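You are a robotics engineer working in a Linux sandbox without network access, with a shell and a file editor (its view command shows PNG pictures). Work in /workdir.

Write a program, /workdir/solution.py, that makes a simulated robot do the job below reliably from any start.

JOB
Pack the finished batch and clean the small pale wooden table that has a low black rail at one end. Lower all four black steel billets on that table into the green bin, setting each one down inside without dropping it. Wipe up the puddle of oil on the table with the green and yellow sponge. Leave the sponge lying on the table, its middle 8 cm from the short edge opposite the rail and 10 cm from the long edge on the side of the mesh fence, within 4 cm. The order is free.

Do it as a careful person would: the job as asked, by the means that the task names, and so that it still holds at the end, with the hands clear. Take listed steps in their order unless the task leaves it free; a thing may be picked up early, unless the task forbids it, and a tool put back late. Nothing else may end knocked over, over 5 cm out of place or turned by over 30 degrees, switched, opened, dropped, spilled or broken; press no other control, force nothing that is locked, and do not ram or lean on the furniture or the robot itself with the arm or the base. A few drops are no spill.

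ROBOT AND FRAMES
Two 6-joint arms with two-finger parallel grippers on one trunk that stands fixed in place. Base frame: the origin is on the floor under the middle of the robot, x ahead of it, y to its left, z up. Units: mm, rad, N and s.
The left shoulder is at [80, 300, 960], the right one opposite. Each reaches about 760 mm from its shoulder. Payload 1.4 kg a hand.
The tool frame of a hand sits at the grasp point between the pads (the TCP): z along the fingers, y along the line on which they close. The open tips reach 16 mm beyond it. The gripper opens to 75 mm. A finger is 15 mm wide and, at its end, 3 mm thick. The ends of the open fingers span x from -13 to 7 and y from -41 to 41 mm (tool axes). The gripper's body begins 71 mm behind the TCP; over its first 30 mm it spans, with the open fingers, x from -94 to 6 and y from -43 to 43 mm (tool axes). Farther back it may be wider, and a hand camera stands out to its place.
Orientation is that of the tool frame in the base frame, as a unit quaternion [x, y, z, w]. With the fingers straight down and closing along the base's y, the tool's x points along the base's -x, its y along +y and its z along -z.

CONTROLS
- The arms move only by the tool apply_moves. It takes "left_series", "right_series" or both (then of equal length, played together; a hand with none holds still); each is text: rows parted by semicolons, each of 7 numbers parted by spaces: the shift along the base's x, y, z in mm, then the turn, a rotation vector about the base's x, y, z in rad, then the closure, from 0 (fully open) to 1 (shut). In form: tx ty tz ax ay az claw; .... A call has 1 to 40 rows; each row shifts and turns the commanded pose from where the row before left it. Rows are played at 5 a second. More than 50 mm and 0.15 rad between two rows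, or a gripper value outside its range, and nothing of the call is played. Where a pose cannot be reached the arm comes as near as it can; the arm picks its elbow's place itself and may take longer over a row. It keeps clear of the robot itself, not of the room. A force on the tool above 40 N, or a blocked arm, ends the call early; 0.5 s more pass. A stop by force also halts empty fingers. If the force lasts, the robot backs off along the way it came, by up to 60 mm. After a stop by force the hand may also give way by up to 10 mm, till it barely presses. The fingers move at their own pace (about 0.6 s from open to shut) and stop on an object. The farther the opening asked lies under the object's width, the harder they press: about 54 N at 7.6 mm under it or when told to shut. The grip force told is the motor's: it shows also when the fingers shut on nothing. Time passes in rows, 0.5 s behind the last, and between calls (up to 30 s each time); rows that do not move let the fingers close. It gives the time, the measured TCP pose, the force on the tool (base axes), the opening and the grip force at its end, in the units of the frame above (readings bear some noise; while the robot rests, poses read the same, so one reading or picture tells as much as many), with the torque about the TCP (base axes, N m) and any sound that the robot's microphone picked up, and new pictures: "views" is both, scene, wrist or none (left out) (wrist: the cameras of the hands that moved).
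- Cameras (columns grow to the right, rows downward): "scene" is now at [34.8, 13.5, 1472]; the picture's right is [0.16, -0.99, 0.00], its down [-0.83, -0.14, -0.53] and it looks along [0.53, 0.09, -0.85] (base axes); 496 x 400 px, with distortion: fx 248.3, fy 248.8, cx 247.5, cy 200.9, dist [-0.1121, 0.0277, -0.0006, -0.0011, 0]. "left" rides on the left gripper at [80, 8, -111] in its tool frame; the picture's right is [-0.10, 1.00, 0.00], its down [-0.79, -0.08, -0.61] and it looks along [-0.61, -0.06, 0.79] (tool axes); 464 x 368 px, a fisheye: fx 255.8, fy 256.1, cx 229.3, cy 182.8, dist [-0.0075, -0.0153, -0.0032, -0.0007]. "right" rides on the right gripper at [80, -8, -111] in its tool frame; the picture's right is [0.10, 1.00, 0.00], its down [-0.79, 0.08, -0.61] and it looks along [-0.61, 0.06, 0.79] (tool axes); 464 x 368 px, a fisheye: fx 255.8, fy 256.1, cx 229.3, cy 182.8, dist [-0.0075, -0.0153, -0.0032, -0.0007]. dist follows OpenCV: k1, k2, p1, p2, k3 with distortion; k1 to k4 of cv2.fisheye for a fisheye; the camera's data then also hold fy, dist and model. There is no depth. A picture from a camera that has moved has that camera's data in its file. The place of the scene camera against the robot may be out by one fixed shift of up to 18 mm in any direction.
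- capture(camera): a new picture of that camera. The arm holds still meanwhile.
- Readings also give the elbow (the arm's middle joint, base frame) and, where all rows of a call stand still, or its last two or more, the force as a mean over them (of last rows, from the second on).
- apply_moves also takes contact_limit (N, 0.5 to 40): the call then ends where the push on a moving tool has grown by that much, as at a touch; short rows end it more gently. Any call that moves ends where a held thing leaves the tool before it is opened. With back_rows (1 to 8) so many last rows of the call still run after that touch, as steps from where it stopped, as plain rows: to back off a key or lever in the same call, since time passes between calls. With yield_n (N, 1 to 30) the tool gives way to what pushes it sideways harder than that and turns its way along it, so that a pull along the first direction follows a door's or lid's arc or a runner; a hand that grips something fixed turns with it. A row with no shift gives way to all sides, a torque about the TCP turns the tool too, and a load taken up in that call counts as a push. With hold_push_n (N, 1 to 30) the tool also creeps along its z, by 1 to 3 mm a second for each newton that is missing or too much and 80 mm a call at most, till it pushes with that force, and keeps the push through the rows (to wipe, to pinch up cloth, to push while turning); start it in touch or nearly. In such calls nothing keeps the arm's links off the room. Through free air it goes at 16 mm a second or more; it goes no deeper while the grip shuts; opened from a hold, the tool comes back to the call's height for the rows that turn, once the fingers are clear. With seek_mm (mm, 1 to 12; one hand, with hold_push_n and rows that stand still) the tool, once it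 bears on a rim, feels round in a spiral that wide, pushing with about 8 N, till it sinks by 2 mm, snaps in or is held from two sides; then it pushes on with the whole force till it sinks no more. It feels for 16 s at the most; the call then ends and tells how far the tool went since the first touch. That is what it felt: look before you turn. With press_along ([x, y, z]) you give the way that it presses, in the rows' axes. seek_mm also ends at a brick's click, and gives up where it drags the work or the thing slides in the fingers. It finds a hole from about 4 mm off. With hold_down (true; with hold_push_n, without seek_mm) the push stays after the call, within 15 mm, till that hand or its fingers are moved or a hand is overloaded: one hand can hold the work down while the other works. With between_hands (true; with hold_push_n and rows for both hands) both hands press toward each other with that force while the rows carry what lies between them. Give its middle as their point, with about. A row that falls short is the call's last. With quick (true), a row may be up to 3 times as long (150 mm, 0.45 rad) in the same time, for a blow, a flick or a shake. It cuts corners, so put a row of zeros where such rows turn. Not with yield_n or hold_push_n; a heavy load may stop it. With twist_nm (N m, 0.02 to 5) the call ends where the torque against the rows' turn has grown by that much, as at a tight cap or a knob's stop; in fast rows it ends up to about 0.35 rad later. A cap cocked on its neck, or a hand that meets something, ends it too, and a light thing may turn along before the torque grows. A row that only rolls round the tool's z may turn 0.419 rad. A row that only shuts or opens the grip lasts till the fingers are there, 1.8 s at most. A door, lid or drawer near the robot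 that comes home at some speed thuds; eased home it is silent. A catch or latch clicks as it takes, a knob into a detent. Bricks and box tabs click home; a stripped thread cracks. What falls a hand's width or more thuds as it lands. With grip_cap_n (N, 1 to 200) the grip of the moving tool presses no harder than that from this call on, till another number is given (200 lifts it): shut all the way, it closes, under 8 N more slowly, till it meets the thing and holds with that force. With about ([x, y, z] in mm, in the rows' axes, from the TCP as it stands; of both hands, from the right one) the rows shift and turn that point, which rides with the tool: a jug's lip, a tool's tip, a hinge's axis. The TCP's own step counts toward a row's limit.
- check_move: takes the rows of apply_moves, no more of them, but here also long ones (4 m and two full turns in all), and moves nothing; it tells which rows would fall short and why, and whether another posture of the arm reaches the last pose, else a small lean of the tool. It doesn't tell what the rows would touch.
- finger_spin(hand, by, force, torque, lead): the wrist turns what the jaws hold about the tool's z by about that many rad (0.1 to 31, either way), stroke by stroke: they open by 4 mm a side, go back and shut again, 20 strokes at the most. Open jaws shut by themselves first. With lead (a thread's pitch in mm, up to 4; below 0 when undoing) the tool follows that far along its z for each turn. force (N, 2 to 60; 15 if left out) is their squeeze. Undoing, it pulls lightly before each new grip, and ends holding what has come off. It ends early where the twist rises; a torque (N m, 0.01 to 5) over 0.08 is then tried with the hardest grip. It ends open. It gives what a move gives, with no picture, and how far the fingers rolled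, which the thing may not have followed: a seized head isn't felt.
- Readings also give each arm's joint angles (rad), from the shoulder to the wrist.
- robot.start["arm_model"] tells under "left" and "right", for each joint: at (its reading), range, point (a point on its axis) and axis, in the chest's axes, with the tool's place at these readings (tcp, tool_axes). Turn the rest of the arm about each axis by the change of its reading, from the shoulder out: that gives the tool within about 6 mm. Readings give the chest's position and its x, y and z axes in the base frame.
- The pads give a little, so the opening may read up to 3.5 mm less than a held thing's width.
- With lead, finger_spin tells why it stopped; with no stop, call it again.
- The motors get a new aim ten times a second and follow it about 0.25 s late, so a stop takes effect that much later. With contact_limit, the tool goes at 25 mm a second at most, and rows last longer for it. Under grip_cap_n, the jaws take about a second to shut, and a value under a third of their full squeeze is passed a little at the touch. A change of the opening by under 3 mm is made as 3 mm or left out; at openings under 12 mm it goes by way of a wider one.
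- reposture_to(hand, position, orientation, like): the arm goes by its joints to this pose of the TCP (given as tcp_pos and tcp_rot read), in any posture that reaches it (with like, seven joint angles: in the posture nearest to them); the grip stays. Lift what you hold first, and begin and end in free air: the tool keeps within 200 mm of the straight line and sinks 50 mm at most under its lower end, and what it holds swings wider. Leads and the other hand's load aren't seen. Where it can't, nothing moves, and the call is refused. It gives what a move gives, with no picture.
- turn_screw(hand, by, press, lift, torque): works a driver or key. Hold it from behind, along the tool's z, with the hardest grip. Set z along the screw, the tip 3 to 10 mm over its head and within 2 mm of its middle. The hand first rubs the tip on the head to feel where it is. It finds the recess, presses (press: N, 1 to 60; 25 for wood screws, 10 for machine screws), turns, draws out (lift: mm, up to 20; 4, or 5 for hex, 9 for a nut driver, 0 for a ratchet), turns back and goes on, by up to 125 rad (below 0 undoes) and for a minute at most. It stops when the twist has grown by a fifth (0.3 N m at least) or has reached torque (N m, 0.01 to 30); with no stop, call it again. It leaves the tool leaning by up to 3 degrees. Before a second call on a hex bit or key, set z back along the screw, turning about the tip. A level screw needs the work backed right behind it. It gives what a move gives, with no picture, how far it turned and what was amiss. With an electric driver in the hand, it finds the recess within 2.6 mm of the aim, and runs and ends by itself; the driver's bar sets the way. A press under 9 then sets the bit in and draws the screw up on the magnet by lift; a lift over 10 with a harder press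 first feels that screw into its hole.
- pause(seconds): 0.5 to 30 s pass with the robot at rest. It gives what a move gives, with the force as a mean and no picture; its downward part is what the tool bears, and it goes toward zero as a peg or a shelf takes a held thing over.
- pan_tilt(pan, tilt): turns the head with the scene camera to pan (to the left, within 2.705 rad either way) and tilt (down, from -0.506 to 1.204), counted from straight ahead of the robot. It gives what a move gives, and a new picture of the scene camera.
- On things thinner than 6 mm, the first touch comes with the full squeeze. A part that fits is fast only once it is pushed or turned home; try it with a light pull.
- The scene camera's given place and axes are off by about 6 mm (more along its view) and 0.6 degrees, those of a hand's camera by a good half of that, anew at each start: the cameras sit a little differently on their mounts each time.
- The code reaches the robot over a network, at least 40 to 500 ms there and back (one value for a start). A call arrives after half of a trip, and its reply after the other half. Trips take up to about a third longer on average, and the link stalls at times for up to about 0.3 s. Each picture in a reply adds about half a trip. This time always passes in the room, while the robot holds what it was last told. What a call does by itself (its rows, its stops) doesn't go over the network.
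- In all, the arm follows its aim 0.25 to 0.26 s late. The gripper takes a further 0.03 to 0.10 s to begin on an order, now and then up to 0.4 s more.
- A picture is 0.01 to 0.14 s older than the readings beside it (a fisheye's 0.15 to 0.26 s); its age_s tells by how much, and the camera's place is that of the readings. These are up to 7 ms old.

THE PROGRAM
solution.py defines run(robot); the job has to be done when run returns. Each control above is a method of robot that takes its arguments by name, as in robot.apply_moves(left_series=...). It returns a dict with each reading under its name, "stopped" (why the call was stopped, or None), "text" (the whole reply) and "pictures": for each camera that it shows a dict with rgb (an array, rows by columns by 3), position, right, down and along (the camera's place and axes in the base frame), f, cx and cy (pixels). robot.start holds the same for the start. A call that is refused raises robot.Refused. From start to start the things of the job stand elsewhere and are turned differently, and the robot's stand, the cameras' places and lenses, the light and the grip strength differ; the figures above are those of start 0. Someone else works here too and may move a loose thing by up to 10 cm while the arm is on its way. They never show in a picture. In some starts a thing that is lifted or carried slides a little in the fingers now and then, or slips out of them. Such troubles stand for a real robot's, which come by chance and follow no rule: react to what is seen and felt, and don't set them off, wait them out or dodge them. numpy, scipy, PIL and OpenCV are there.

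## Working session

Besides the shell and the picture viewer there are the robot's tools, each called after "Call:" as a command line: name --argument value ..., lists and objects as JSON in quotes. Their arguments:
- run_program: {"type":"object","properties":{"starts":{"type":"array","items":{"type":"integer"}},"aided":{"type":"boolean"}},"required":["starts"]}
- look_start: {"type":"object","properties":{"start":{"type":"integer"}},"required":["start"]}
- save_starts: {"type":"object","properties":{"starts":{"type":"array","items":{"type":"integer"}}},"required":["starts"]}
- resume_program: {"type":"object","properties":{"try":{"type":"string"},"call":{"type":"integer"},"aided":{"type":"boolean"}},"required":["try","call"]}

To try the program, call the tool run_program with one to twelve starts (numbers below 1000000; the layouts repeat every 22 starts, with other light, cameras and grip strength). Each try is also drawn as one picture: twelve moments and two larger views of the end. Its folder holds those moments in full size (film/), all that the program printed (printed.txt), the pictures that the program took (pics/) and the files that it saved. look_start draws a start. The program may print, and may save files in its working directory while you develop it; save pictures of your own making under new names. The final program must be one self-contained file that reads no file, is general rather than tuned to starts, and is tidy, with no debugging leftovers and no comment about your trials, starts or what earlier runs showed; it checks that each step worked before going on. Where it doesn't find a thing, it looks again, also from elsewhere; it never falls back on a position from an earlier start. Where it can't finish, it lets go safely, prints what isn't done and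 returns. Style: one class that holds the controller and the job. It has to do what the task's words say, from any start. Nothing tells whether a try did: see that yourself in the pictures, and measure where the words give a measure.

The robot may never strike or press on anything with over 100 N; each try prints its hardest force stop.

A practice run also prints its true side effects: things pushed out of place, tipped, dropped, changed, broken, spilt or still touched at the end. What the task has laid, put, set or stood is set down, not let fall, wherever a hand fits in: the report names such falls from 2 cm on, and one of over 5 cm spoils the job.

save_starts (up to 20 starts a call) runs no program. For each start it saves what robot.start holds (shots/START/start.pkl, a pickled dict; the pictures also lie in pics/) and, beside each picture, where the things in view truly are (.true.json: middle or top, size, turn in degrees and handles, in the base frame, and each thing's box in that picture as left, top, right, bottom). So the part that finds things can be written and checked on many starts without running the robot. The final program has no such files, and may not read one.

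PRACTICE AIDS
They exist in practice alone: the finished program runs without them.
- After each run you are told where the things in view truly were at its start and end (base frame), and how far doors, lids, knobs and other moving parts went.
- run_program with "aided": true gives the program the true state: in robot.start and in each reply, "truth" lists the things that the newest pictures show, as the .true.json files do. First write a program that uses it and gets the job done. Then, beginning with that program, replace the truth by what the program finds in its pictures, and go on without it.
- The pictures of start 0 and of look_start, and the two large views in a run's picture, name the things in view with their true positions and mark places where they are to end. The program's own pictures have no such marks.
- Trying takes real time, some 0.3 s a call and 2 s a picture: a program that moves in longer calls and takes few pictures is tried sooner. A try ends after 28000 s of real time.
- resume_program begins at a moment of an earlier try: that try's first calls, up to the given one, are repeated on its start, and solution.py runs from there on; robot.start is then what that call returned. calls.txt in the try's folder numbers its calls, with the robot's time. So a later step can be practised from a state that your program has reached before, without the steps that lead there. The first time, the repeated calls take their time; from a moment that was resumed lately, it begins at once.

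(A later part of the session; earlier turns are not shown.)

```bash
cd /workdir && cat src/b_vision.py; cat dev/hooks.py dev/e8.py dev/main.py dev/build.sh dev/show.py dev/st.py
```

```text
# ---------------------------------------------------------------- pictures

def camera_pose(picture):
    axes = np.array([picture["right"], picture["down"], picture["along"]], float).T
    return frame(picture["position"], Rotation.from_matrix(axes).as_matrix())


def to_pixels(lens, local):
    """Pixels of points given in the camera's frame."""
    x, y, z = np.moveaxis(local, -1, 0)
    k = lens["dist"]
    if lens["model"] == "fisheye":
        r = np.hypot(x, y) + 1e-9
        t = np.minimum(np.arctan2(r, z), 1.5)
        scale = t * np.polyval([k[3], k[2], k[1], k[0], 1], t * t) / r
        a, b = x * scale, y * scale
    else:
        x, y = x / np.maximum(z, 1e-6), y / np.maximum(z, 1e-6)
        r2 = x * x + y * y
        scale = np.polyval([k[4], k[1], k[0], 1], np.minimum(r2, 3.0))
        a = x * scale + 2 * k[2] * x * y + k[3] * (r2 + 2 * x * x)
        b = y * scale + 2 * k[3] * x * y + k[2] * (r2 + 2 * y * y)
    return np.stack([lens["f"] * a + lens["cx"], lens["fy"] * b + lens["cy"]], -1)


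def project(view, points):
    return to_pixels(view.lens, carry(inverse(view.pose), points))


def sample(image, pixels):
    """The image at these pixels (any leading shape); zero outside it."""
    shape = pixels.shape[:-1]
    spots = np.clip(pixels.reshape(-1, 2), -1e4, 1e4).astype(np.float32)
    spots = np.pad(spots, ((0, -len(spots) % 512 + 512), (0, 0))).reshape(-1, 512, 2)
    values = cv2.remap(image, spots, None, cv2.INTER_LINEAR)
    return values.reshape(-1, *image.shape[2:])[:int(np.prod(shape))].reshape(shape + image.shape[2:])


def make_view(picture, pose):
    """A picture with the camera's pose and a mask of the pixels that can be used."""
    rgb = picture["rgb"].astype(np.float32)
    rows, columns = np.indices(rgb.shape[:2])
    clear = np.ones(rgb.shape[:2], np.float32)
    if picture["model"] == "fisheye":
        clear[np.hypot(columns - picture["cx"], rows - picture["cy"]) > 0.98 * picture["f"]] = 0
    return Record(lens=picture, rgb=rgb, pose=pose, clear=clear)


def ramp(values, low, high):
    return np.clip((values - low) / (high - low), 0, 1)


def table_white(view, things):
    """The colour of the bare table in this view; the whole picture stands in where little of it shows."""
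    spots = np.stack(np.meshgrid(*(np.arange(10, size, 15) for size in TABLE), [0]), -1).reshape(-1, 3)
    origin, pixels = view.pose[:3, 3], project(view, spots)
    bare = (cast(things, origin, unit(spots - origin))[2] == PALE) & (sample(view.clear, pixels) > 0.99)
    probes = sample(view.rgb, pixels)[bare] if bare.sum() > 30 else view.rgb.reshape(-1, 3)
    paleness = probes.min(1)
    low, high = np.percentile(paleness, [60, 95])
    return np.median(probes[(paleness >= low) & (paleness <= high)], axis=0) + 1


def sort_colours(view, white):
    """Rates how well each pixel fits each of the colours."""
    red, green, blue = np.moveaxis(view.rgb / white, -1, 0)
    light = (red + green + blue) / 3
    view.tones = {PALE: light, DARK: -light, SHEEN: 2 * (red + blue),
                  GREEN: 3 * (green - red), YELLOW: 2 * (red - blue)}
    view.glow = cv2.GaussianBlur(light, (0, 0), 3)
    smooth = {key: cv2.GaussianBlur(tone, (0, 0), 0.7) for key, tone in view.tones.items()}
    greenness = ramp(smooth[GREEN] / (smooth[PALE] + 0.1), 0.12, 0.42)
    yellowness = ramp(smooth[YELLOW] / (smooth[PALE] + 0.1), 0.35, 0.75) * (1 - greenness)
    grey = (1 - greenness) * (1 - yellowness)
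    pale = ramp(smooth[PALE], 0.42, 0.62)
    view.maps = {PALE: grey * pale, DARK: grey * (1 - pale), GREEN: greenness, YELLOW: yellowness,
                 SHEEN: np.zeros_like(grey)}


def outlines(view, things):
    """Points of the things' outlines that should show as a change of colour in this view."""
    origin = view.pose[:3, 3]
    parts = [(number, part.colour, part.edges @ item.pose[:3, :3].T, item.pose[:3, 3])
             for number, item in enumerate(things) for part in item.solids]
    owner = np.concatenate([np.full(len(edges), number) for number, _, edges, _ in parts])
    inner = np.concatenate([np.full(len(edges), colour) for _, colour, edges, _ in parts])
    point = np.concatenate([edges[:, 0] + place for _, _, edges, place in parts])
    step, first, second = np.concatenate([edges[:, 1:] for _, _, edges, _ in parts]).transpose(1, 0, 2)
    sight = point - origin
    pixel = project(view, point)
    keep = ((sight * first).sum(1) * (sight * second).sum(1) < 0) & (sample(view.clear, pixel) > 0.99)
    owner, inner, point, step, sight, pixel = (a[keep] for a in (owner, inner, point, step, sight, pixel))
    outward = unit(np.cross(step, sight))
    outward *= np.sign((outward * (first + second)[keep]).sum(1))[:, None]
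    distance = np.linalg.norm(sight, axis=1)
    depth_in, owner_in, colour_in = cast(things, origin, unit(unit(sight) - 0.003 * outward))
    depth_out, _, outer = cast(things, origin, unit(unit(sight) + 0.008 * outward))
    keep = (owner_in == owner) & (colour_in == inner) & (outer != inner) & (depth_out > distance - 8)
    keep &= ~((inner == GREEN) & (outer == SHEEN)) & ~((inner == DARK) & (outer == NOTHING))
    along = project(view, point + step) - pixel
    normal = unit(along)[:, ::-1] * (1, -1)
    normal *= np.sign((normal * (project(view, point + outward) - pixel)).sum(1))[:, None]
    weight = np.minimum(np.linalg.norm(along, axis=1) / 4, 1)
    return Record(owner=owner[keep], inner=inner[keep], outer=outer[keep], point=point[keep],
                  pixel=pixel[keep], normal=normal[keep], weight=weight[keep])


def match(view, edge, window):
    """How far along its normal each outline point finds its change of colour (nan: nowhere)."""
    fine = window <= 6
    pitch, width = (0.5, 3) if fine else (1.0, 3)
    offsets = np.arange(-window / pitch - width, window / pitch + width + 1) * pitch
    line = edge.pixel[:, None] + offsets[:, None] * edge.normal[:, None]
    aside = edge.normal[:, None, ::-1] * (1.2, -1.2)
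    profile = np.zeros(line.shape[:2], np.float32)
    crease = (edge.inner == SHEEN) & (edge.outer == GREEN)
    inner, outer = (np.where((side == SHEEN) & ~crease, GREEN, side) for side in (edge.inner, edge.outer))
    for colour in (DARK, PALE, YELLOW, GREEN, SHEEN):
        sign = (inner == colour) * 1.0 - (outer == colour)
        rows = sign != 0
        image = (view.tones if fine else view.maps)[colour]
        profile[rows] = sign[rows, None] * np.mean(
            [sample(image, line[rows] + k * aside[rows]) for k in (-1, 0, 1)], axis=0)
    kernel = np.r_[np.ones(width), 0, -np.ones(width)][None] / width
    change = cv2.filter2D(profile, -1, kernel)
    if fine:
        change /= 0.2 + sample(view.glow, line)
    change *= cv2.erode(sample(view.clear, line), np.ones_like(kernel, np.uint8)) > 0.99
    change, offsets = change[:, width:-width], offsets[width:-width]
    best = (change * np.exp(-(offsets / (3 * window if fine else window)) ** 2)).argmax(1)
    inside = (best > 0) & (best < len(offsets) - 1)
    best = np.clip(best, 1, len(offsets) - 2)
    before, peak, after = (change[np.arange(len(best)), best + k] for k in (-1, 0, 1))
    between = np.clip(0.5 * (after - before) / np.maximum(2 * peak - before - after, 1e-6), -1, 1)
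    return np.where(inside & (peak > (0.14 if fine else 0.3)), offsets[best] + between * pitch, np.nan)


def align(view, things, camera_doubt, windows, start=None):
    """Fits copies of the camera and of the things to the outlines in the view.

    The unknowns are six for the camera and three for each thing; start is a first step in them.
    Each copy tells how much outline it should show, and which share of that was seen."""
    view, things = copy(view), [copy(item) for item in things]
    doubt = block_diag(camera_doubt, *(item.doubt for item in things))
    stiffness = normal_matrix = np.linalg.inv(doubt + 1e-10 * np.eye(len(doubt)))
    spans = [slice(6 + 3 * number, 9 + 3 * number) for number in range(len(things))]
    moved = np.zeros(len(doubt))

    def advance(step):
        moved[:] += step
        before, view.pose = view.pose, nudged(view.pose, step[:6])
        for item, span in zip(things, spans):
            displace(item, step[span])
            if item.held:
                item.pose = view.pose @ inverse(before) @ item.pose

    if start is not None:
        advance(np.linalg.cholesky(doubt + 1e-12 * np.eye(len(doubt))) @ start)
    for window in windows:
        edge = outlines(view, things)
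        miss = match(view, edge, window) if len(edge.point) else np.zeros(0)
        found = ~np.isnan(miss)
        for number, item in enumerate(things):
            weight = edge.weight * (edge.owner == number)
            item.shown = weight.sum()
            item.seen = weight[found & (abs(miss) < 1.5)].sum() / (item.shown + 1e-6)
        if not found.any():
            continue
        point, pixel, normal, owner, weight, miss = (
            column[found] for column in (edge.point, edge.pixel, edge.normal, edge.owner, edge.weight, miss))
        slope = np.stack([((project(view, point + 0.1 * axis) - pixel) * normal).sum(1) / 0.1
                          for axis in np.eye(3)], 1)
        jacobian = np.zeros((len(point), len(doubt)))
        jacobian[:, :6] = -np.c_[slope, np.cross(point - view.pose[:3, 3], slope)]
        for number, item in enumerate(things):
            rows = (owner == number) & (window <= max(MEDIUM) or item.held)
            local = slope[rows] @ item.pose[:3, :3]
            twist = np.c_[local, np.cross(carry(inverse(item.pose), point[rows]), local)]
            jacobian[rows, spans[number]] = twist[:, item.free]
            if item.held:
                jacobian[rows, :6] = 0
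        scale = max(0.6, window / 5)
        step = np.zeros(len(doubt))
        for softness in (3, 2, 1, 1, 1):
            trust = weight / (1 + ((miss - jacobian @ step) / (softness * scale)) ** 2) / (2 * scale) ** 2
            normal_matrix = stiffness + jacobian.T @ (trust[:, None] * jacobian)
            step = np.linalg.solve(normal_matrix, jacobian.T @ (trust * miss) - stiffness @ moved)
        advance(step)
    doubt = np.linalg.inv(normal_matrix)
    for item, span in zip(things, spans):
        item.doubt = doubt[span, span]
    matched = sum(item.shown * item.seen for item in things)
    return Record(view=view, things=things, camera_doubt=doubt[:6, :6],
                  seen=matched / (sum(item.shown for item in things) + 1e-6),
                  merit=matched - moved @ stiffness @ moved)


def best_alignment(view, things, camera_doubt):
    """Aligns with ever wider windows, and then from scattered starts, until the fit is good."""
    scatter = np.random.default_rng(0).normal(size=(10, 6 + 3 * len(things)))
    attempts = [(NARROW, None), (MEDIUM, None), (WIDE, None)] + [(MEDIUM, start) for start in scatter]
    fits = []
    for windows, start in attempts:
        fits.append(align(view, things, camera_doubt, windows, start))
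        best = max(fits, key=lambda fit: fit.merit)
        if len(fits) > 1 and best.seen > 0.85:
            break
    return best


def cover(view, placed, margin):
    """A mask of the pixels that these (solids, pose) pairs hide, grown by a margin."""
    mask = np.zeros(view.clear.shape, np.uint8)
    for solids, pose in placed:
        for part in solids:
            pixels = project(view, carry(pose, np.r_[part.corners, part.edges[:, 0]]))
            cv2.fillConvexPoly(mask, cv2.convexHull(np.clip(pixels, -2000, 2000).round().astype(np.int32)), 1)
    return cv2.dilate(mask, cv2.getStructuringElement(cv2.MORPH_ELLIPSE, (2 * margin + 1,) * 2))


def from_above(view, image, xs, ys, height):
    """The image as it lies on a level plane, on a grid of xs by ys."""
    return sample(image, project(view, np.stack(np.broadcast_arrays(xs[:, None], ys, height), -1)))


def best_place(layers, xs, ys, yaws):
    """Score and pose at which rectangles cover the most evidence.

    Each layer is (evidence on the grid of xs by ys, x span, y span, weight)."""
    pitch = xs[1] - xs[0]
    reach = int(max(np.hypot(max(map(abs, a)), max(map(abs, b))) for _, a, b, _ in layers) / pitch) + 1
    dx, dy = np.mgrid[-reach:reach + 1, -reach:reach + 1] * pitch
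    scores = np.zeros((len(yaws), len(xs), len(ys)))
    for score, yaw in zip(scores, yaws):
        own = dx * np.cos(yaw) + dy * np.sin(yaw), dy * np.cos(yaw) - dx * np.sin(yaw)
        for evidence, *spans, weight in layers:
            kernel = np.prod([ramp(np.minimum(at - low, high - at), -pitch / 2, pitch / 2)
                              for at, (low, high) in zip(own, spans)], axis=0)
            score += weight * cv2.filter2D(evidence, -1, kernel / kernel.sum(), borderType=cv2.BORDER_CONSTANT)
    turn, row, column = np.unravel_index(scores.argmax(), scores.shape)
    return scores.max(), flat(xs[row], ys[column], yaws[turn])


def find_table(view):
    """The likeliest pose of the table in a view whose pose is in the base frame."""
    xs, ys = np.arange(0, 1200, 10.0), np.arange(-800, 800, 10.0)
    bright = from_above(view, (1 - 2 * view.maps[DARK]) * view.clear, xs, ys, TABLE_HEIGHT)
    green = from_above(view, view.maps[GREEN], xs, ys, TABLE_HEIGHT)
    x, y = TABLE / 2
    layers = [(bright + green, (-x, x), (-y, y), 1), (bright, (-x - 40, -x), (-y, y), -0.25),
              (bright, (-x, x), (y, y + 40), -0.25), (bright, (-x, x), (-y - 40, -y), -0.25)]
    _, middle = best_place(layers, xs, ys, np.radians(np.arange(-80, 81, 4)))
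    return middle @ frame((-x, -y, TABLE_HEIGHT))


def find_thing(view, kind, others):
    """Score (-1 to 1) and pose of the likeliest thing of this kind on the table, besides the others."""
    xs, ys = (np.arange(-60, size + 60, 4.0) for size in TABLE)
    on_table = np.outer(abs(xs - TABLE[0] / 2) < TABLE[0] / 2, abs(ys - TABLE[1] / 2) < TABLE[1] / 2)
    colour = view.maps[DARK] if kind == "billet" else view.maps[GREEN] + view.maps[YELLOW]
    evidence = ((2 * colour - 1) * view.clear).astype(np.float32)
    for item in others:
        if item.kind != "table":
            hidden = cover(view, [(item.solids, item.pose)], 1) > 0
            alike = (item.kind == "billet") == (kind == "billet")
            evidence[hidden] = 0 if alike else np.maximum(evidence[hidden], 0)
    x, y, z = (114, 71, 66) if kind == "bin" else SIZES[kind] / (2, 2, 1) - 2
    foot, top = (from_above(view, evidence, xs, ys, height) for height in (2, z))
    foot = np.where(on_table, foot, np.float32(-0.5))
    layers = [(foot, (-x, x), (-y, y), 0.5), (top, (-x, x), (-y, y), 0.5)]
    return best_place(layers, xs, ys, np.radians(np.arange(-90, 90, 6)))


def discover(view, kind, others):
    """A thing of this kind that the view shows besides the others, or None."""
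    score, pose = find_thing(view, kind, others)
    if score < 0.4:
        return None
    poses = [pose, pose @ flat(0, 0, np.pi)]
    if kind == "billet" and any(lies_in(pose, item) for item in others if item.kind == "bin"):
        poses = [frame((0, 0, BIN_FLOOR)) @ pose for pose in poses]
    found = max((align(view, others + [thing(kind, pose)], STEADY, MEDIUM).things[-1] for pose in poses),
                key=lambda item: item.shown * (item.seen - 0.5))
    return found if found.seen > 0.6 and found.shown > 10 else None


def in_doubt(item, share):
    """Whether the last picture should have shown a thing, and showed less than this share of its outline."""
    return item.shown > 12 and item.seen < share


def lies_in(pose, container):
    return bool((abs(carry(inverse(container.pose), pose[:3, 3])[:2]) < BIN_INSIDE).all())


def find_oil(view, things):
    """Two masks over SPOTS: where the table's top is yellower than its wood, and where it shows at all."""
    hidden = cover(view, [(item.solids[item.kind == "table":], item.pose) for item in things], 3)
    pixels = project(view, SPOTS)
    shown = sample(view.clear * (1 - hidden), pixels) > 0.99
    red, green, blue = np.moveaxis(sample(cv2.GaussianBlur(view.rgb, (0, 0), 0.7), pixels), -1, 0) + 5
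    tint = np.log((red + green) / (2 * blue))
    if shown.mean() < 0.1:
        return np.zeros_like(shown), np.zeros_like(shown)
    oily = shown & (tint > np.median(tint[shown]) + 0.11)
    return cv2.morphologyEx(oily.astype(np.uint8), cv2.MORPH_OPEN, np.ones((3, 3), np.uint8)) > 0, shown


# ===================== dev hooks
import pickle, time as _time
np.set_printoptions(precision=1, suppress=True, linewidth=170)
ORIGIN = None
LOG = []
STATES = {}
OUT = []
LAST = []
def note(*a):
    OUT.append(' '.join(str(x) for x in a))
def _draw(view, things, S=1.5):
    im=(255*(view.lens['rgb'][...,::-1]/255.)**.6).astype('uint8').copy()
    im[view.clear<.5]=im[view.clear<.5]//4*3
    im=cv2.resize(im,None,fx=S,fy=S,interpolation=cv2.INTER_CUBIC)
    e=outlines(view,things); m=match(view,e,3) if len(e.point) else []
    for p,d in zip(e.pixel,m):
        c=(255,0,255) if np.isnan(d) else (0,0,255) if abs(d)<1.5 else (0,255,255)
        cv2.circle(im,tuple(np.int32(((p+.5)*S-.5)*8)),6,c,-1,cv2.LINE_AA,3)
    return im
class Spy:
    def __init__(s, robot):
        s._r=robot; s.start=robot.start; s.Refused=robot.Refused; s.n=0; s.truth=robot.start.get('truth'); LOG.append(('start',{},robot.start))
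    def __getattr__(s, name):
        f=getattr(s._r,name)
        def call(**k):
            r=f(**k); s.n+=1; LOG.append((name,k,r))
            if r.get('truth'): s.truth=r['truth']
            if r.get('stopped'): note('   !! call',s.n,'stopped:',r['stopped'])
            return r
        return call
def ang(T):
    return np.degrees(Rotation.from_matrix(T[:3,:3]@np.diag([-1.,1,-1])).as_euler('yxz'))*(-1,1,1)
_look=PackAndClean.look; _go=PackAndClean.go; _upd=PackAndClean.update_things
def upd(self,view,cd,held=()):
    fit=_upd(self,view,cd,held); LAST[:]=[fit]; cv2.imwrite('v%03d.jpg'%self.robot.n,_draw(fit.view,fit.things)); return fit
def look(self, arm):
    import copy as _c
    STATES[self.robot.n+1]=_c.deepcopy((arm.name,{k:(v if k!='reading' else {a:b for a,b in v.items() if a!='pictures'}) for k,v in vars(self).items() if k!='robot'}),{id(v):v for v in SHAPES.values()})
    b=self.tcp(arm); t0=_time.process_time(); vw=_look(self,arm); fit=LAST[0]; a=self.tcp(arm); g=gap(b,a)
    note('%3d look %s'%(self.robot.n,arm.name[0]),a[:3,3],ang(a),'d',g[:3],np.degrees(g[3:]),'sd',np.sqrt(np.diag(fit.camera_doubt))[:3],
         ' '.join('%s%d/%d'%(t.kind[:3],t.shown,100*t.seen) for t in fit.things if t.shown>1),'%.1fs'%(_time.process_time()-t0))
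    if arm.load:
        p=arm.load.pose; note('      load',p[:3,3],np.degrees(Rotation.from_matrix(p[:3,:3]).as_euler('xyz')),'pad',carry(inverse(arm.grip),PAD_MIDDLE),true_load(self,arm))
    return vw
def go(self, arm, *goals, **k):
    try: _go(self,arm,*goals,**k)
    finally:
        g=gap(goals[-1],self.tcp(arm)); r=self.reading
        note('%3d go %s'%(self.robot.n,arm.name[0]),goals[-1][:3,3],ang(goals[-1]),'off',g[:3],np.degrees(g[3:]),'F',np.array(r[arm.name+'_contact_force']),'op',r[arm.name+'_opening'],'el %.2f'%self.angles(arm)[2],'t',r['time'])
PackAndClean.look=look; PackAndClean.go=go; PackAndClean.update_things=upd
def finish():
    open('notes.txt','w').write('\n'.join(OUT)+'\n'); pickle.dump(LOG,open('log.pkl','wb')); pickle.dump(STATES,open('states.pkl','wb'))
def truths(job):
    return [(t['name'][-6:],t['centre'],t.get('yaw'),t.get('tilt')) for t in job.robot.truth or [] if t['name'] in('ground steel billet','pass bin','sponge')]
def parts(j,a,things=None):
    T=j.tcp(a)[None]; th=things or j.known('bin'); op=j.reading[a.name+'_opening']; F=finger_solids(op)
    out=[('tip',[F[0],F[2]]),('fbase',[F[1],F[3]])]+list(zip(('body','motor','wrist','stalk','cam'),[[h] for h in HAND]))
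    b=j.known('bin')[0]; L=inverse(b.pose)@T[0]
    return 'inbin %s %s '%(L[:3,3],ang(L))+' '.join('%s %.1f'%(n,clearances(T,surface(s,1),th).min()) for n,s in out)+' | bin %s %.1f'%(b.pose[:2,3],np.degrees(yaw_of(b.pose)))
def brief(j):
    return ' '.join('%s(%d,%d,%d|%s,%s)'%(n[-3:],c[0]-O_(j)[0],c[1]-O_(j)[1],c[2]-720,None if y is None else round(y-90),t) for n,c,y,t in truths(j))
def O_(j): return (294,-235.6) if any(t['name']=='billet table' and t['top'][0]>480 for t in j.robot.start.get('truth') or []) else (244,-185.6)
def _wrap(name,before=None,after=None):
    f=getattr(PackAndClean,name,None)
    if not f: return
    def g(self,*a,**k):
        if before: before(self,*a,**k)
        t0=_time.process_time()
        try: r=f(self,*a,**k)
        except Exception as e:
            note('  !! %s raised: %r'%(name,e)); raise
        if after: after(self,r,_time.process_time()-t0,*a,**k)
        return r
    setattr(PackAndClean,name,g)
_wrap('plan_billet',after=lambda s,r,t,*a: note('PLAN',r[0].name,r[1].pose[:2,3],ang(r[1].pose@inverse(r[2])),'stage',None if r[3] is None else (r[3][:2,3],round(np.degrees(yaw_of(r[3])))),'%.1fs'%t))
_wrap('set_down',before=lambda s,arm,g,p,*a: note('SET',g.kind,p[:3,3],np.degrees(Rotation.from_matrix(p[:3,:3]).as_euler('xyz'))))
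_wrap('let_go',before=lambda s,arm,*a: note('LETGO',parts(s,arm)),after=lambda s,*a: note('  truth',brief(s),'\n  model',' '.join('%s(%d,%d,%d|%d)'%(t.kind[:3],*t.pose[:3,3],np.degrees(yaw_of(t.pose))) for t in s.things[1:])))
def model(s): return ' '.join('%s(%d,%d,%d|%d)'%(t.kind[:3],*t.pose[:3,3],np.degrees(yaw_of(t.pose))) for t in s.things[1:])
for _n in ('pick','stow','lay_down','let_down','rub','search','use_sponge','pack_billet','recover','find_the_table'): _wrap(_n,before=lambda s,*a,_n=_n: note('>>',_n))
_wrap('survey',after=lambda s,*a: note('SURVEY',s.robot.n,'oil',s.oil.sum(),' '.join('%s%d/%d'%(t.kind[:3],t.shown,100*t.seen) for t in s.things),'\n  truth',brief(s),'\n  model',model(s)))

def true_load(j,arm):
    T=[t for t in truths(j) if (t[0]=='billet')==(arm.load.kind=='billet') and t[0]!='ss bin']
    if not T: return ''
    m=carry(arm.load.pose,(0,0,SIZES[arm.load.kind][2]/2)); d=[np.array(t[1])-(*O_(j),720)-m for t in T]; k=np.argmin(np.linalg.norm(d,axis=1))
    return 'true-model %s tilt %s'%(d[k],T[k][3])
def run(robot):
    j=PackAndClean(Spy(robot))
    try: j.work()
    finally: finish()


def run(robot):
    PackAndClean(robot).work()
#!/bin/bash
# usage: build.sh [extra files...]
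cd /workdir; cat src/[a-z]_*.py "$@" > solution.py; python -m py_compile solution.py
import sys,glob; sys.path.insert(0,'/workdir/dev')
from mont import mont
run=sys.argv[1]; ns=[int(x) for x in sys.argv[4:]]
f=[f'/workdir/runs/{run}/v%03d.jpg'%n for n in ns]
mont(f,'/workdir/dev/m0.png',int(sys.argv[2]),float(sys.argv[3]),labels=ns)
exec(open('/workdir/dev/lib.py').read())
import time
def state(run,n):
    L=pickle.load(open(f'runs/{run}/log.pkl','rb')); S=pickle.load(open(f'runs/{run}/states.pkl','rb'))
    k=max(k for k in S if k<=n); name,d=S[k]
    j=PackAndClean(Record(start=L[0][2])); vars(j).update(d); j.L=L; j.k=k
    return j
```

```bash
cd /workdir && ls runs/016_start6 | head -30; grep -n ">>\|!!" runs/016_start6/notes.txt | head -60; cat runs/016_start6/printed.txt | tail -20
```

```text
calls.txt
film
film.png
log.pkl
notes.txt
pics
printed.txt
solution.py
states.pkl
v003.jpg
v005.jpg
v007.jpg
v010.jpg
v012.jpg
v014.jpg
v017.jpg
v019.jpg
v022.jpg
v024.jpg
v030.jpg
v032.jpg
v034.jpg
v036.jpg
v039.jpg
v041.jpg
v043.jpg
v047.jpg
v055.jpg
v057.jpg
v059.jpg
1:>> find_the_table
4:>> search
14:>> pack_billet
16:>> pick
39:>> pack_billet
41:>> pick
51:>> stow
72:>> pack_billet
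74:>> pick
97:>> pack_billet
99:>> pick
110:>> stow
129:>> pack_billet
131:>> pick
141:>> stow
160:>> pack_billet
162:>> pick
172:>> stow
192:>> use_sponge
193:>> pick
204:   !! call 152 stopped: stopped in row 3 (right hand): the held thing left the tool; the commanded pose is now the measured one
205:  !! pick raised: RuntimeError('right hand: stopped in row 3 (right hand): the held thing left the tool; the commanded pose is now the measured one')
206:  !! use_sponge raised: RuntimeError('right hand: stopped in row 3 (right hand): the held thing left the tool; the commanded pose is now the measured one')
207:>> recover
212:>> search
226:>> search
241:>> search
256:>> search
271:>> search
286:>> search
Setback: right hand: stopped in row 3 (right hand): the held thing left the tool; the commanded pose is now the measured one.
Not done: not found: sponge.
```

```bash
cd /workdir && sed -n 186,226p runs/016_start6/notes.txt | cut -c1-230; sed -n 148,160p runs/016_start6/calls.txt | cut -c1-250; python - <<'E'
import pickle
L=pickle.load(open('runs/016_start6/log.pkl','rb'))
for i in range(148,160):
    n,k,r=L[i]
    print(i,n,{a:(b[:200] if isinstance(b,str) else b) for a,b in k.items()}, r.get('right_opening'), r.get('right_grasp_force'), r.get('stopped'))
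    print('    ',r['text'][:600].replace('\n',' | '))
    print('    ',[(t['name'],t['centre']) for t in r.get('truth') or [] if t['name']=='sponge'])
E
```

```text
138 go l [238.3 291.1  31.9] [ 8.7 11.8 -0.2] off [-0.3 -0.4 -2.4] [-0.2  0.3  0.2] F [-3.8  1.9  2.9] op 32.8 el 1.12 t 295.6
LETGO inbin [-49.2  26.4  29.5] [ 8.4 11.6  0.4] tip 19.0 fbase 13.8 body 13.4 motor 36.1 wrist 59.9 stalk 8.2 cam 14.8 | bin [286.9 263.9] -0.5
140 go l [237.8 290.   75.4] [ 8.4 11.5 -0.2] off [-4.1  3.  -8.3] [0.8 1.2 0.2] F [ 0.3  0.4 -3. ] op 44.8 el 1.08 t 300.8
141 look l [232.8 291.9  67.5] [ 7.1 12.1 -0.5] d [-0.9 -1.1  0.4] [-0.1  0.  -0.1] sd [0.8 0.8 0.2] tab7/99 bin165/87 spo3/99 bil14/88 bil5/99 bil14/99 0.2s
  truth let(338,233,20|0,0) bin(286,265,62|0,0) let(345,299,20|1,0) let(234,297,20|0,0) let(232,233,20|0,0) nge(216,75,16|None,None) 
  model bin(287,264,0|0) spo(215,75,0|89) bil(347,298,4|1) bil(341,231,4|0) bil(233,233,4|0) bil(237,296,4|0)
>> use_sponge
>> pick
142 go l [ 85.3 534.8 220.3] [ 0.   0.  -0.2] off [1.2 0.3 4.5] [ 0.2 -0.6  0.3] F [4.  0.4 0.8] op 44.8 el 1.79 t 312.8
143 go r [ 70. 174. 205.] [ 5.7  0.  -0. ] off [-2.1  0.9  1.6] [0.2 0.2 0.3] F [ 0.6 -0.1  1.7] op 75.0 el 1.43 t 317.6
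144 look r [ 69.4 173.2 207.9] [ 5.8 -0.   0. ] d [ 1.5 -1.7  1.3] [-0.2 -0.2 -0.2] sd [1.  1.2 0.6] tab144/99 bin103/76 spo57/98 bil6/99 bil5/99 bil1/99 0.5s
145 go r [215.5  69.4 124.1] [40.   0.  89.7] off [ 1.3 -0.2 -0.4] [ 0.1 -0.6 -0.1] F [2.7 0.  1.7] op 75.0 el 1.72 t 325.1
146 look r [217.7  72.  123.7] [40.  -0.1 89.5] d [1.  2.8 0. ] [-0.1  0.5 -0.1] sd [1.1 0.7 0.6] tab85/75 bin197/94 spo53/99 0.2s
147 go r [216.   68.3 119.7] [40.   0.  89.6] off [ 0.4  0.5 -0.7] [-0.1  0.  -0.2] F [0.6 0.6 1.2] op 75.0 el 1.73 t 327.8
148 go r [216.   68.3  59.1] [40.   0.  89.6] off [-1.5 -1.6 -1.8] [-0.   0.2  0.1] F [-0.5  0.3  0.8] op 75.0 el 1.80 t 330.9
149 look r [215.2  70.   57. ] [39.9  0.1 89.6] d [ 0.7  3.3 -0.2] [-0.1 -0.1 -0.1] sd [0.9 0.4 0.3] tab73/82 bin99/99 spo79/98 0.2s
150 go r [215.7  69.9  24.1] [40.   0.  89.3] off [-0.2  0.   0.8] [ 0.4  0.1 -0.2] F [1.3 0.5 1.9] op 75.0 el 1.83 t 333.7
151 look r [216.2  71.1  24.6] [40.3 -0.2 89.5] d [ 0.6  1.2 -0.3] [-0.1 -0.3  0.4] sd [0.8 0.3 0.3] tab97/81 bin38/97 spo47/92 0.2s
   !! call 152 stopped: stopped in row 3 (right hand): the held thing left the tool; the commanded pose is now the measured one
  !! pick raised: RuntimeError('right hand: stopped in row 3 (right hand): the held thing left the tool; the commanded pose is now the measured one')
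  !! use_sponge raised: RuntimeError('right hand: stopped in row 3 (right hand): the held thing left the tool; the commanded pose is now the measured one')
>> recover
154 go r [  82.7 -185.2  220.3] [ 0.   0.  -0.2] off [-0.1 -0.2 -1.7] [0.2 0.2 0.3] F [-1.5  0.7 -0.7] op 50.6 el 1.84 t 345.1
SURVEY 155 oil 490 tab64/99 bin90/91 bil12/94 bil12/99 bil5/99 bil5/99 
  truth let(338,233,20|0,0) bin(286,265,62|0,0) let(345,299,20|1,0) let(234,297,20|0,0) let(232,233,20|0,0) nge(77,-184,207|None,None) 
  model bin(286,266,0|0) bil(347,299,4|1) bil(340,232,4|0) bil(233,233,4|0) bil(236,296,4|0)
>> search
156 go r [ 70. 174. 205.] [ 5.7  0.  -0. ] off [-0.8 -0.3  0.3] [-0.3  0.2 -0.4] F [ 0.5 -1.1  1.2] op 74.6 el 1.44 t 352.4
157 look r [ 68.9 171.3 205.1] [ 5.  -0.7 -0.2] d [-0.2 -2.4 -0.2] [-0.4  0.5  0.2] sd [1.2 1.5 0.6] tab143/99 bin101/80 bil5/99 bil4/99 bil1/99 0.3s
158 go r [120. 104. 205.] [ 5.7  0.  -0. ] off [ 0.2 -1.2 -1.1] [-0.4  0.1 -0.3] F [ 2.3  2.6 -0.6] op 74.6 el 1.50 t 355.2
159 look r [119.9 103.  203.1] [ 5.4 -0.4 -0.2] d [-0.3  0.2 -0.7] [0.1 0.3 0.1] sd [1.2 1.5 0.8] tab74/99 bin119/81 bil7/94 0.3s
160 go r [220.  84. 205.] [ 5.7  0.  -0. ] off [ 0.6 -0.   1.2] [ 0.3 -0.2 -0. ] F [-7.6 -2.8 -2.6] op 74.6 el 0.97 t 358.0
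161 look r [219.4  82.7 206.3] [ 6.2  0.6 -0. ] d [-1.2 -1.2  0.1] [ 0.3 -0.3  0. ] sd [1.1 1.5 0.9] tab103/79 bin140/93 bil35/98 bil31/98 0.3s
162 go r [  82.7 -185.2  220.3] [ 0.   0.  -0.2] off [-0.9  0.9  0. ] [-0.   0.   0.2] F [3.8 0.3 1. ] op 74.6 el 1.83 t 363.2
163 go l [ 70. 174. 205.] [ 5.7  0.  -0. ] off [ 0.8 -0.6 -0.7] [ 0.1  0.1 -0.2] F [ 1.6 -0.5  2.1] op 74.8 el 1.32 t 368.0
164 look l [ 71.1 175.1 202.3] [5.5 0.3 0.1] d [ 0.2  1.7 -2. ] [0.3 0.1 0.3] sd [1.1 1.6 0.6] tab139/99 bin111/79 bil10/88 0.4s
165 go l [120. 244. 205.] [ 5.7  0.  -0. ] off [-0.3 -0.5 -1.5] [0.3 0.3 0.5] F [ 3.9 -2.5  1.6] op 74.8 el 1.39 t 370.9
166 look l [116.9 240.3 205.6] [5.8 0.4 0.3] d [-2.8 -3.2  2. ] [ 0.1 -0.3 -0.2] sd [0.9 1.1 0.6] tab91/99 bin132/90 bil18/88 bil21/99 bil7/99 bil3/99 0.3s
167 go l [220. 264. 205.] [ 5.7  0.  -0. ] off [1.1 0.3 0.8] [ 0.1 -0.3 -0.4] F [-6.6  3.6 -2.1] op 74.8 el 0.79 t 373.6
168 look l [222.3 265.7 207.6] [ 6.1  0.1 -0.2] d [1.2 1.4 1.9] [-0.1 -0.1  0.2] sd [0.8 0.9 0.4] tab54/99 bin185/89 bil37/99 bil37/93 bil32/96 bil34/97 0.3s
>> search
148 330.9 s apply_moves
149 331.1 s capture
150 333.7 s apply_moves
151 334.0 s capture
152 335.8 s apply_moves
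153 337.9 s apply_moves
154 345.1 s apply_moves
155 345.4 s capture
156 352.4 s apply_moves
157 352.8 s capture
158 355.2 s apply_moves
159 355.5 s capture
160 358.0 s apply_moves
148 apply_moves {'right_series': '0.3697 0.0963 -1.7404 0.0004 -0.0013 0.0001 0.0000;-0.0245 -0.0372 -4.2788 0.0001 -0.0000 0.0003 0.0000;-0.0391 -0.0583 -6.6653 0.0002 -0.0001 0.0004 0.0000;-0.0511 -0.0740 -8.4002 0.0002 -0.0001 0.00'} 75.0 0.1 None
     time: 330.9 | left_tcp_pos: [330.3, 351.5, 946.8] | left_tcp_rot: [-0.01, 1.0, -0.012, 0.024] | left_contact_force: [2.4, -0.2, 0.4] | left_ft_torque: [0.04, 0.01, 0.03] | left_opening: 44.8 | left_grasp_force: 0.0 | left_joint angles: [-0.182, 0.145, 0.0, 1.794, 1.159, 1.539, -0.159] | left_elbow: [117.1, 309.9, 1221.0] | right_tcp_pos: [458.8, -111.9, 783.3] | right_tcp_rot: [0.667, -0.656, -0.229, -0.269] | right_contact_force: [-0.5, 0.3, 0.8] | right_ft_torque: [-0.07, 0.05, -0.03] | right_opening: 75.0 | right_grasp_force: 0.1 | right_joint angles: [0.279, 0.681, 0.0, 1.805, 0.361, 0.901, -1.204] | right_elbow: [239.1,
     [('sponge', [460.0, -110.0, 736.0])]
149 capture {'camera': 'right'} None None None
     taken
     [('sponge', [460.0, -110.0, 736.0])]
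150 apply_moves {'right_series': '-1.1375 -0.4508 -3.2408 -0.0007 0.0045 -0.0019 0.0000;0.0544 -0.3492 -6.0301 0.0008 0.0019 -0.0042 0.0000;0.1160 -0.1476 -8.2290 0.0009 -0.0004 -0.0015 0.0000;0.0573 -0.0289 -8.2428 0.0007 -0.0004 -0.'} 75.0 0.0 None
     time: 333.7 | left_tcp_pos: [330.2, 351.5, 946.8] | left_tcp_rot: [-0.01, 1.0, -0.012, 0.024] | left_contact_force: [3.6, 0.4, 0.3] | left_ft_torque: [0.06, -0.04, 0.05] | left_opening: 44.8 | left_grasp_force: 0.0 | left_joint angles: [-0.182, 0.145, 0.0, 1.794, 1.159, 1.539, -0.159] | left_elbow: [117.1, 309.9, 1221.0] | right_tcp_pos: [459.2, -112.6, 750.4] | right_tcp_rot: [0.662, -0.659, -0.23, -0.273] | right_contact_force: [1.3, 0.5, 1.9] | right_ft_torque: [-0.07, 0.04, -0.02] | right_opening: 75.0 | right_grasp_force: 0.0 | right_joint angles: [0.276, 0.761, 0.0, 1.827, 0.25, 0.895, -1.194] | right_elbow: [255.1, -2
     [('sponge', [460.0, -110.0, 736.0])]
151 capture {'camera': 'right'} None None None
     taken
     [('sponge', [460.0, -110.0, 736.0])]
152 apply_moves {'right_series': '0.0000 0.0000 0.0000 0.0000 0.0000 0.0000 0.4933;0.0000 0.0000 0.0000 0.0000 0.0000 0.0000 0.4933;0.0000 0.0000 0.0000 0.0000 0.0000 0.0000 0.4933;0.0000 0.0000 0.0000 0.0000 0.0000 0.0000 0.4933'} 38.2 7.5 stopped in row 3 (right hand): the held thing left the tool; the commanded pose is now the measured one
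     time: 335.8 | left_tcp_pos: [330.1, 351.5, 946.8] | left_tcp_rot: [-0.01, 1.0, -0.012, 0.024] | left_contact_force: [3.3, -0.1, 0.5] | left_mean force: [2.64, -0.13, 0.37] | left_ft_torque: [0.07, -0.04, 0.06] | left_opening: 44.8 | left_grasp_force: 0.0 | left_joint angles: [-0.182, 0.145, 0.0, 1.794, 1.159, 1.539, -0.159] | left_elbow: [117.1, 309.9, 1221.0] | right_tcp_pos: [459.6, -111.0, 751.1] | right_tcp_rot: [0.662, -0.657, -0.233, -0.275] | right_contact_force: [0.7, -1.0, 2.8] | right_mean force: [-0.64, -0.18, 2.21] | right_ft_torque: [-0.07, 0.03, -0.02] | right_opening: 38.2 | right_grasp_force: 7.5 | right_joint 
     [('sponge', [460.0, -109.0, 737.0])]
153 apply_moves {'right_series': '0.0000 0.0000 0.0000 0.0000 0.0000 0.0000 0.3307;0.0000 0.0000 0.0000 0.0000 0.0000 0.0000 0.3307;0.0000 0.0000 0.0000 0.0000 0.0000 0.0000 0.3307;0.0000 0.0000 0.0000 0.0000 0.0000 0.0000 0.3307'} 50.6 4.4 None
     time: 337.9 | left_tcp_pos: [330.2, 351.5, 946.6] | left_tcp_rot: [-0.01, 1.0, -0.011, 0.023] | left_contact_force: [-0.5, -0.9, 0.8] | left_mean force: [-0.06, -0.29, -0.01] | left_ft_torque: [-0.01, -0.02, -0.03] | left_opening: 44.8 | left_grasp_force: 0.0 | left_joint angles: [-0.18, 0.147, 0.0, 1.794, 1.159, 1.541, -0.159] | left_elbow: [117.1, 309.9, 1221.0] | right_tcp_pos: [459.5, -110.7, 751.7] | right_tcp_rot: [0.662, -0.657, -0.233, -0.275] | right_contact_force: [0.2, -0.1, 1.0] | right_mean force: [-0.12, -0.05, 0.69] | right_ft_torque: [-0.03, 0.01, -0.02] | right_opening: 50.6 | right_grasp_force: 4.4 | right_jo
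     [('sponge', [460.0, -109.0, 737.0])]
154 apply_moves {'right_series': '3.2968 0.9340 12.8394 0.0033 -0.0115 -0.0000 0.3307;-0.3493 -0.0990 21.2510 -0.0000 -0.0000 0.0000 0.3307;-0.5568 -0.1577 31.7918 0.0000 -0.0000 0.0000 0.3307;-0.7055 -0.1999 37.4691 0.0000 0.0000 -0.'} 50.6 4.5 None
     time: 345.1 | left_tcp_pos: [330.2, 351.5, 946.6] | left_tcp_rot: [-0.01, 1.0, -0.011, 0.023] | left_contact_force: [0.2, 0.2, 0.6] | left_ft_torque: [0.01, 0.01, 0.01] | left_opening: 44.8 | left_grasp_force: 0.1 | left_joint angles: [-0.18, 0.147, 0.0, 1.794, 1.159, 1.541, -0.159] | left_elbow: [117.1, 309.9, 1221.0] | right_tcp_pos: [321.7, -373.7, 940.0] | right_tcp_rot: [0.004, 1.0, 0.001, 0.025] | right_contact_force: [-1.5, 0.7, -0.7] | right_ft_torque: [0.03, -0.03, -0.04] | right_opening: 50.6 | right_grasp_force: 4.5 | right_joint angles: [-0.244, 0.127, 0.0, 1.841, 1.124, 1.557, -0.239] | right_elbow: [112.0, -313
     [('sponge', [321.0, -370.0, 927.0])]
155 capture {'camera': 'scene'} None None None
     taken
     [('sponge', [321.0, -370.0, 927.0])]
156 apply_moves {'right_series': '-0.6737 6.5780 1.6855 -0.0012 -0.0154 0.0054 0.0000;-0.1276 14.3717 0.0029 0.0056 -0.0045 0.0003 0.0000;-0.4232 22.6066 0.0603 0.0056 -0.0061 0.0002 0.0000;-0.7480 28.8969 0.1206 0.0005 -0.0071 -0.000'} 74.6 0.0 None
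     time: 352.4 | left_tcp_pos: [330.2, 351.5, 946.6] | left_tcp_rot: [-0.01, 1.0, -0.011, 0.023] | left_contact_force: [0.7, -0.5, -0.7] | left_ft_torque: [0.03, 0.0, 0.0] | left_opening: 44.8 | left_grasp_force: 0.0 | left_joint angles: [-0.182, 0.147, 0.0, 1.794, 1.159, 1.541, -0.159] | left_elbow: [117.1, 309.9, 1221.0] | right_tcp_pos: [308.2, -1.2, 928.7] | right_tcp_rot: [0.006, 0.998, 0.02, 0.062] | right_contact_force: [0.5, -1.1, 1.2] | right_ft_torque: [0.03, 0.07, 0.03] | right_opening: 74.6 | right_grasp_force: 0.0 | right_joint angles: [0.82, 0.466, 0.0, 1.438, 1.124, 1.634, 0.831] | right_elbow: [154.0, -198.8, 11
     [('sponge', [221.0, -389.0, 16.0])]
157 capture {'camera': 'right'} None None None
     taken
     [('sponge', [221.0, -389.0, 16.0])]
158 apply_moves {'right_series': '6.5717 -7.2890 6.9604 0.0166 -0.0121 -0.0010 0.0000;12.8277 -17.1524 0.0172 0.0027 -0.0042 0.0014 0.0000;16.3056 -21.7213 -0.0458 0.0004 -0.0079 0.0012 0.0000;13.1588 -17.6211 -0.0225 0.0001 -0.0063 0'} 74.6 0.0 None
     time: 355.2 | left_tcp_pos: [330.2, 351.5, 946.6] | left_tcp_rot: [-0.01, 1.0, -0.011, 0.023] | left_contact_force: [0.9, -0.1, 0.5] | left_ft_torque: [-0.03, 0.01, 0.01] | left_opening: 44.8 | left_grasp_force: 0.0 | left_joint angles: [-0.182, 0.147, 0.0, 1.794, 1.159, 1.541, -0.159] | left_elbow: [117.1, 309.9, 1221.0] | right_tcp_pos: [361.8, -73.1, 927.2] | right_tcp_rot: [0.008, 0.997, 0.018, 0.073] | right_contact_force: [2.3, 2.6, -0.6] | right_ft_torque: [-0.03, 0.0, -0.06] | right_opening: 74.6 | right_grasp_force: 0.0 | right_joint angles: [0.602, 0.424, 0.0, 1.503, 1.075, 1.625, 0.614] | right_elbow: [166.0, -227
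     [('sponge', [221.0, -389.0, 16.0])]
159 capture {'camera': 'right'} None None None
     taken
     [('sponge', [221.0, -389.0, 16.0])]
```

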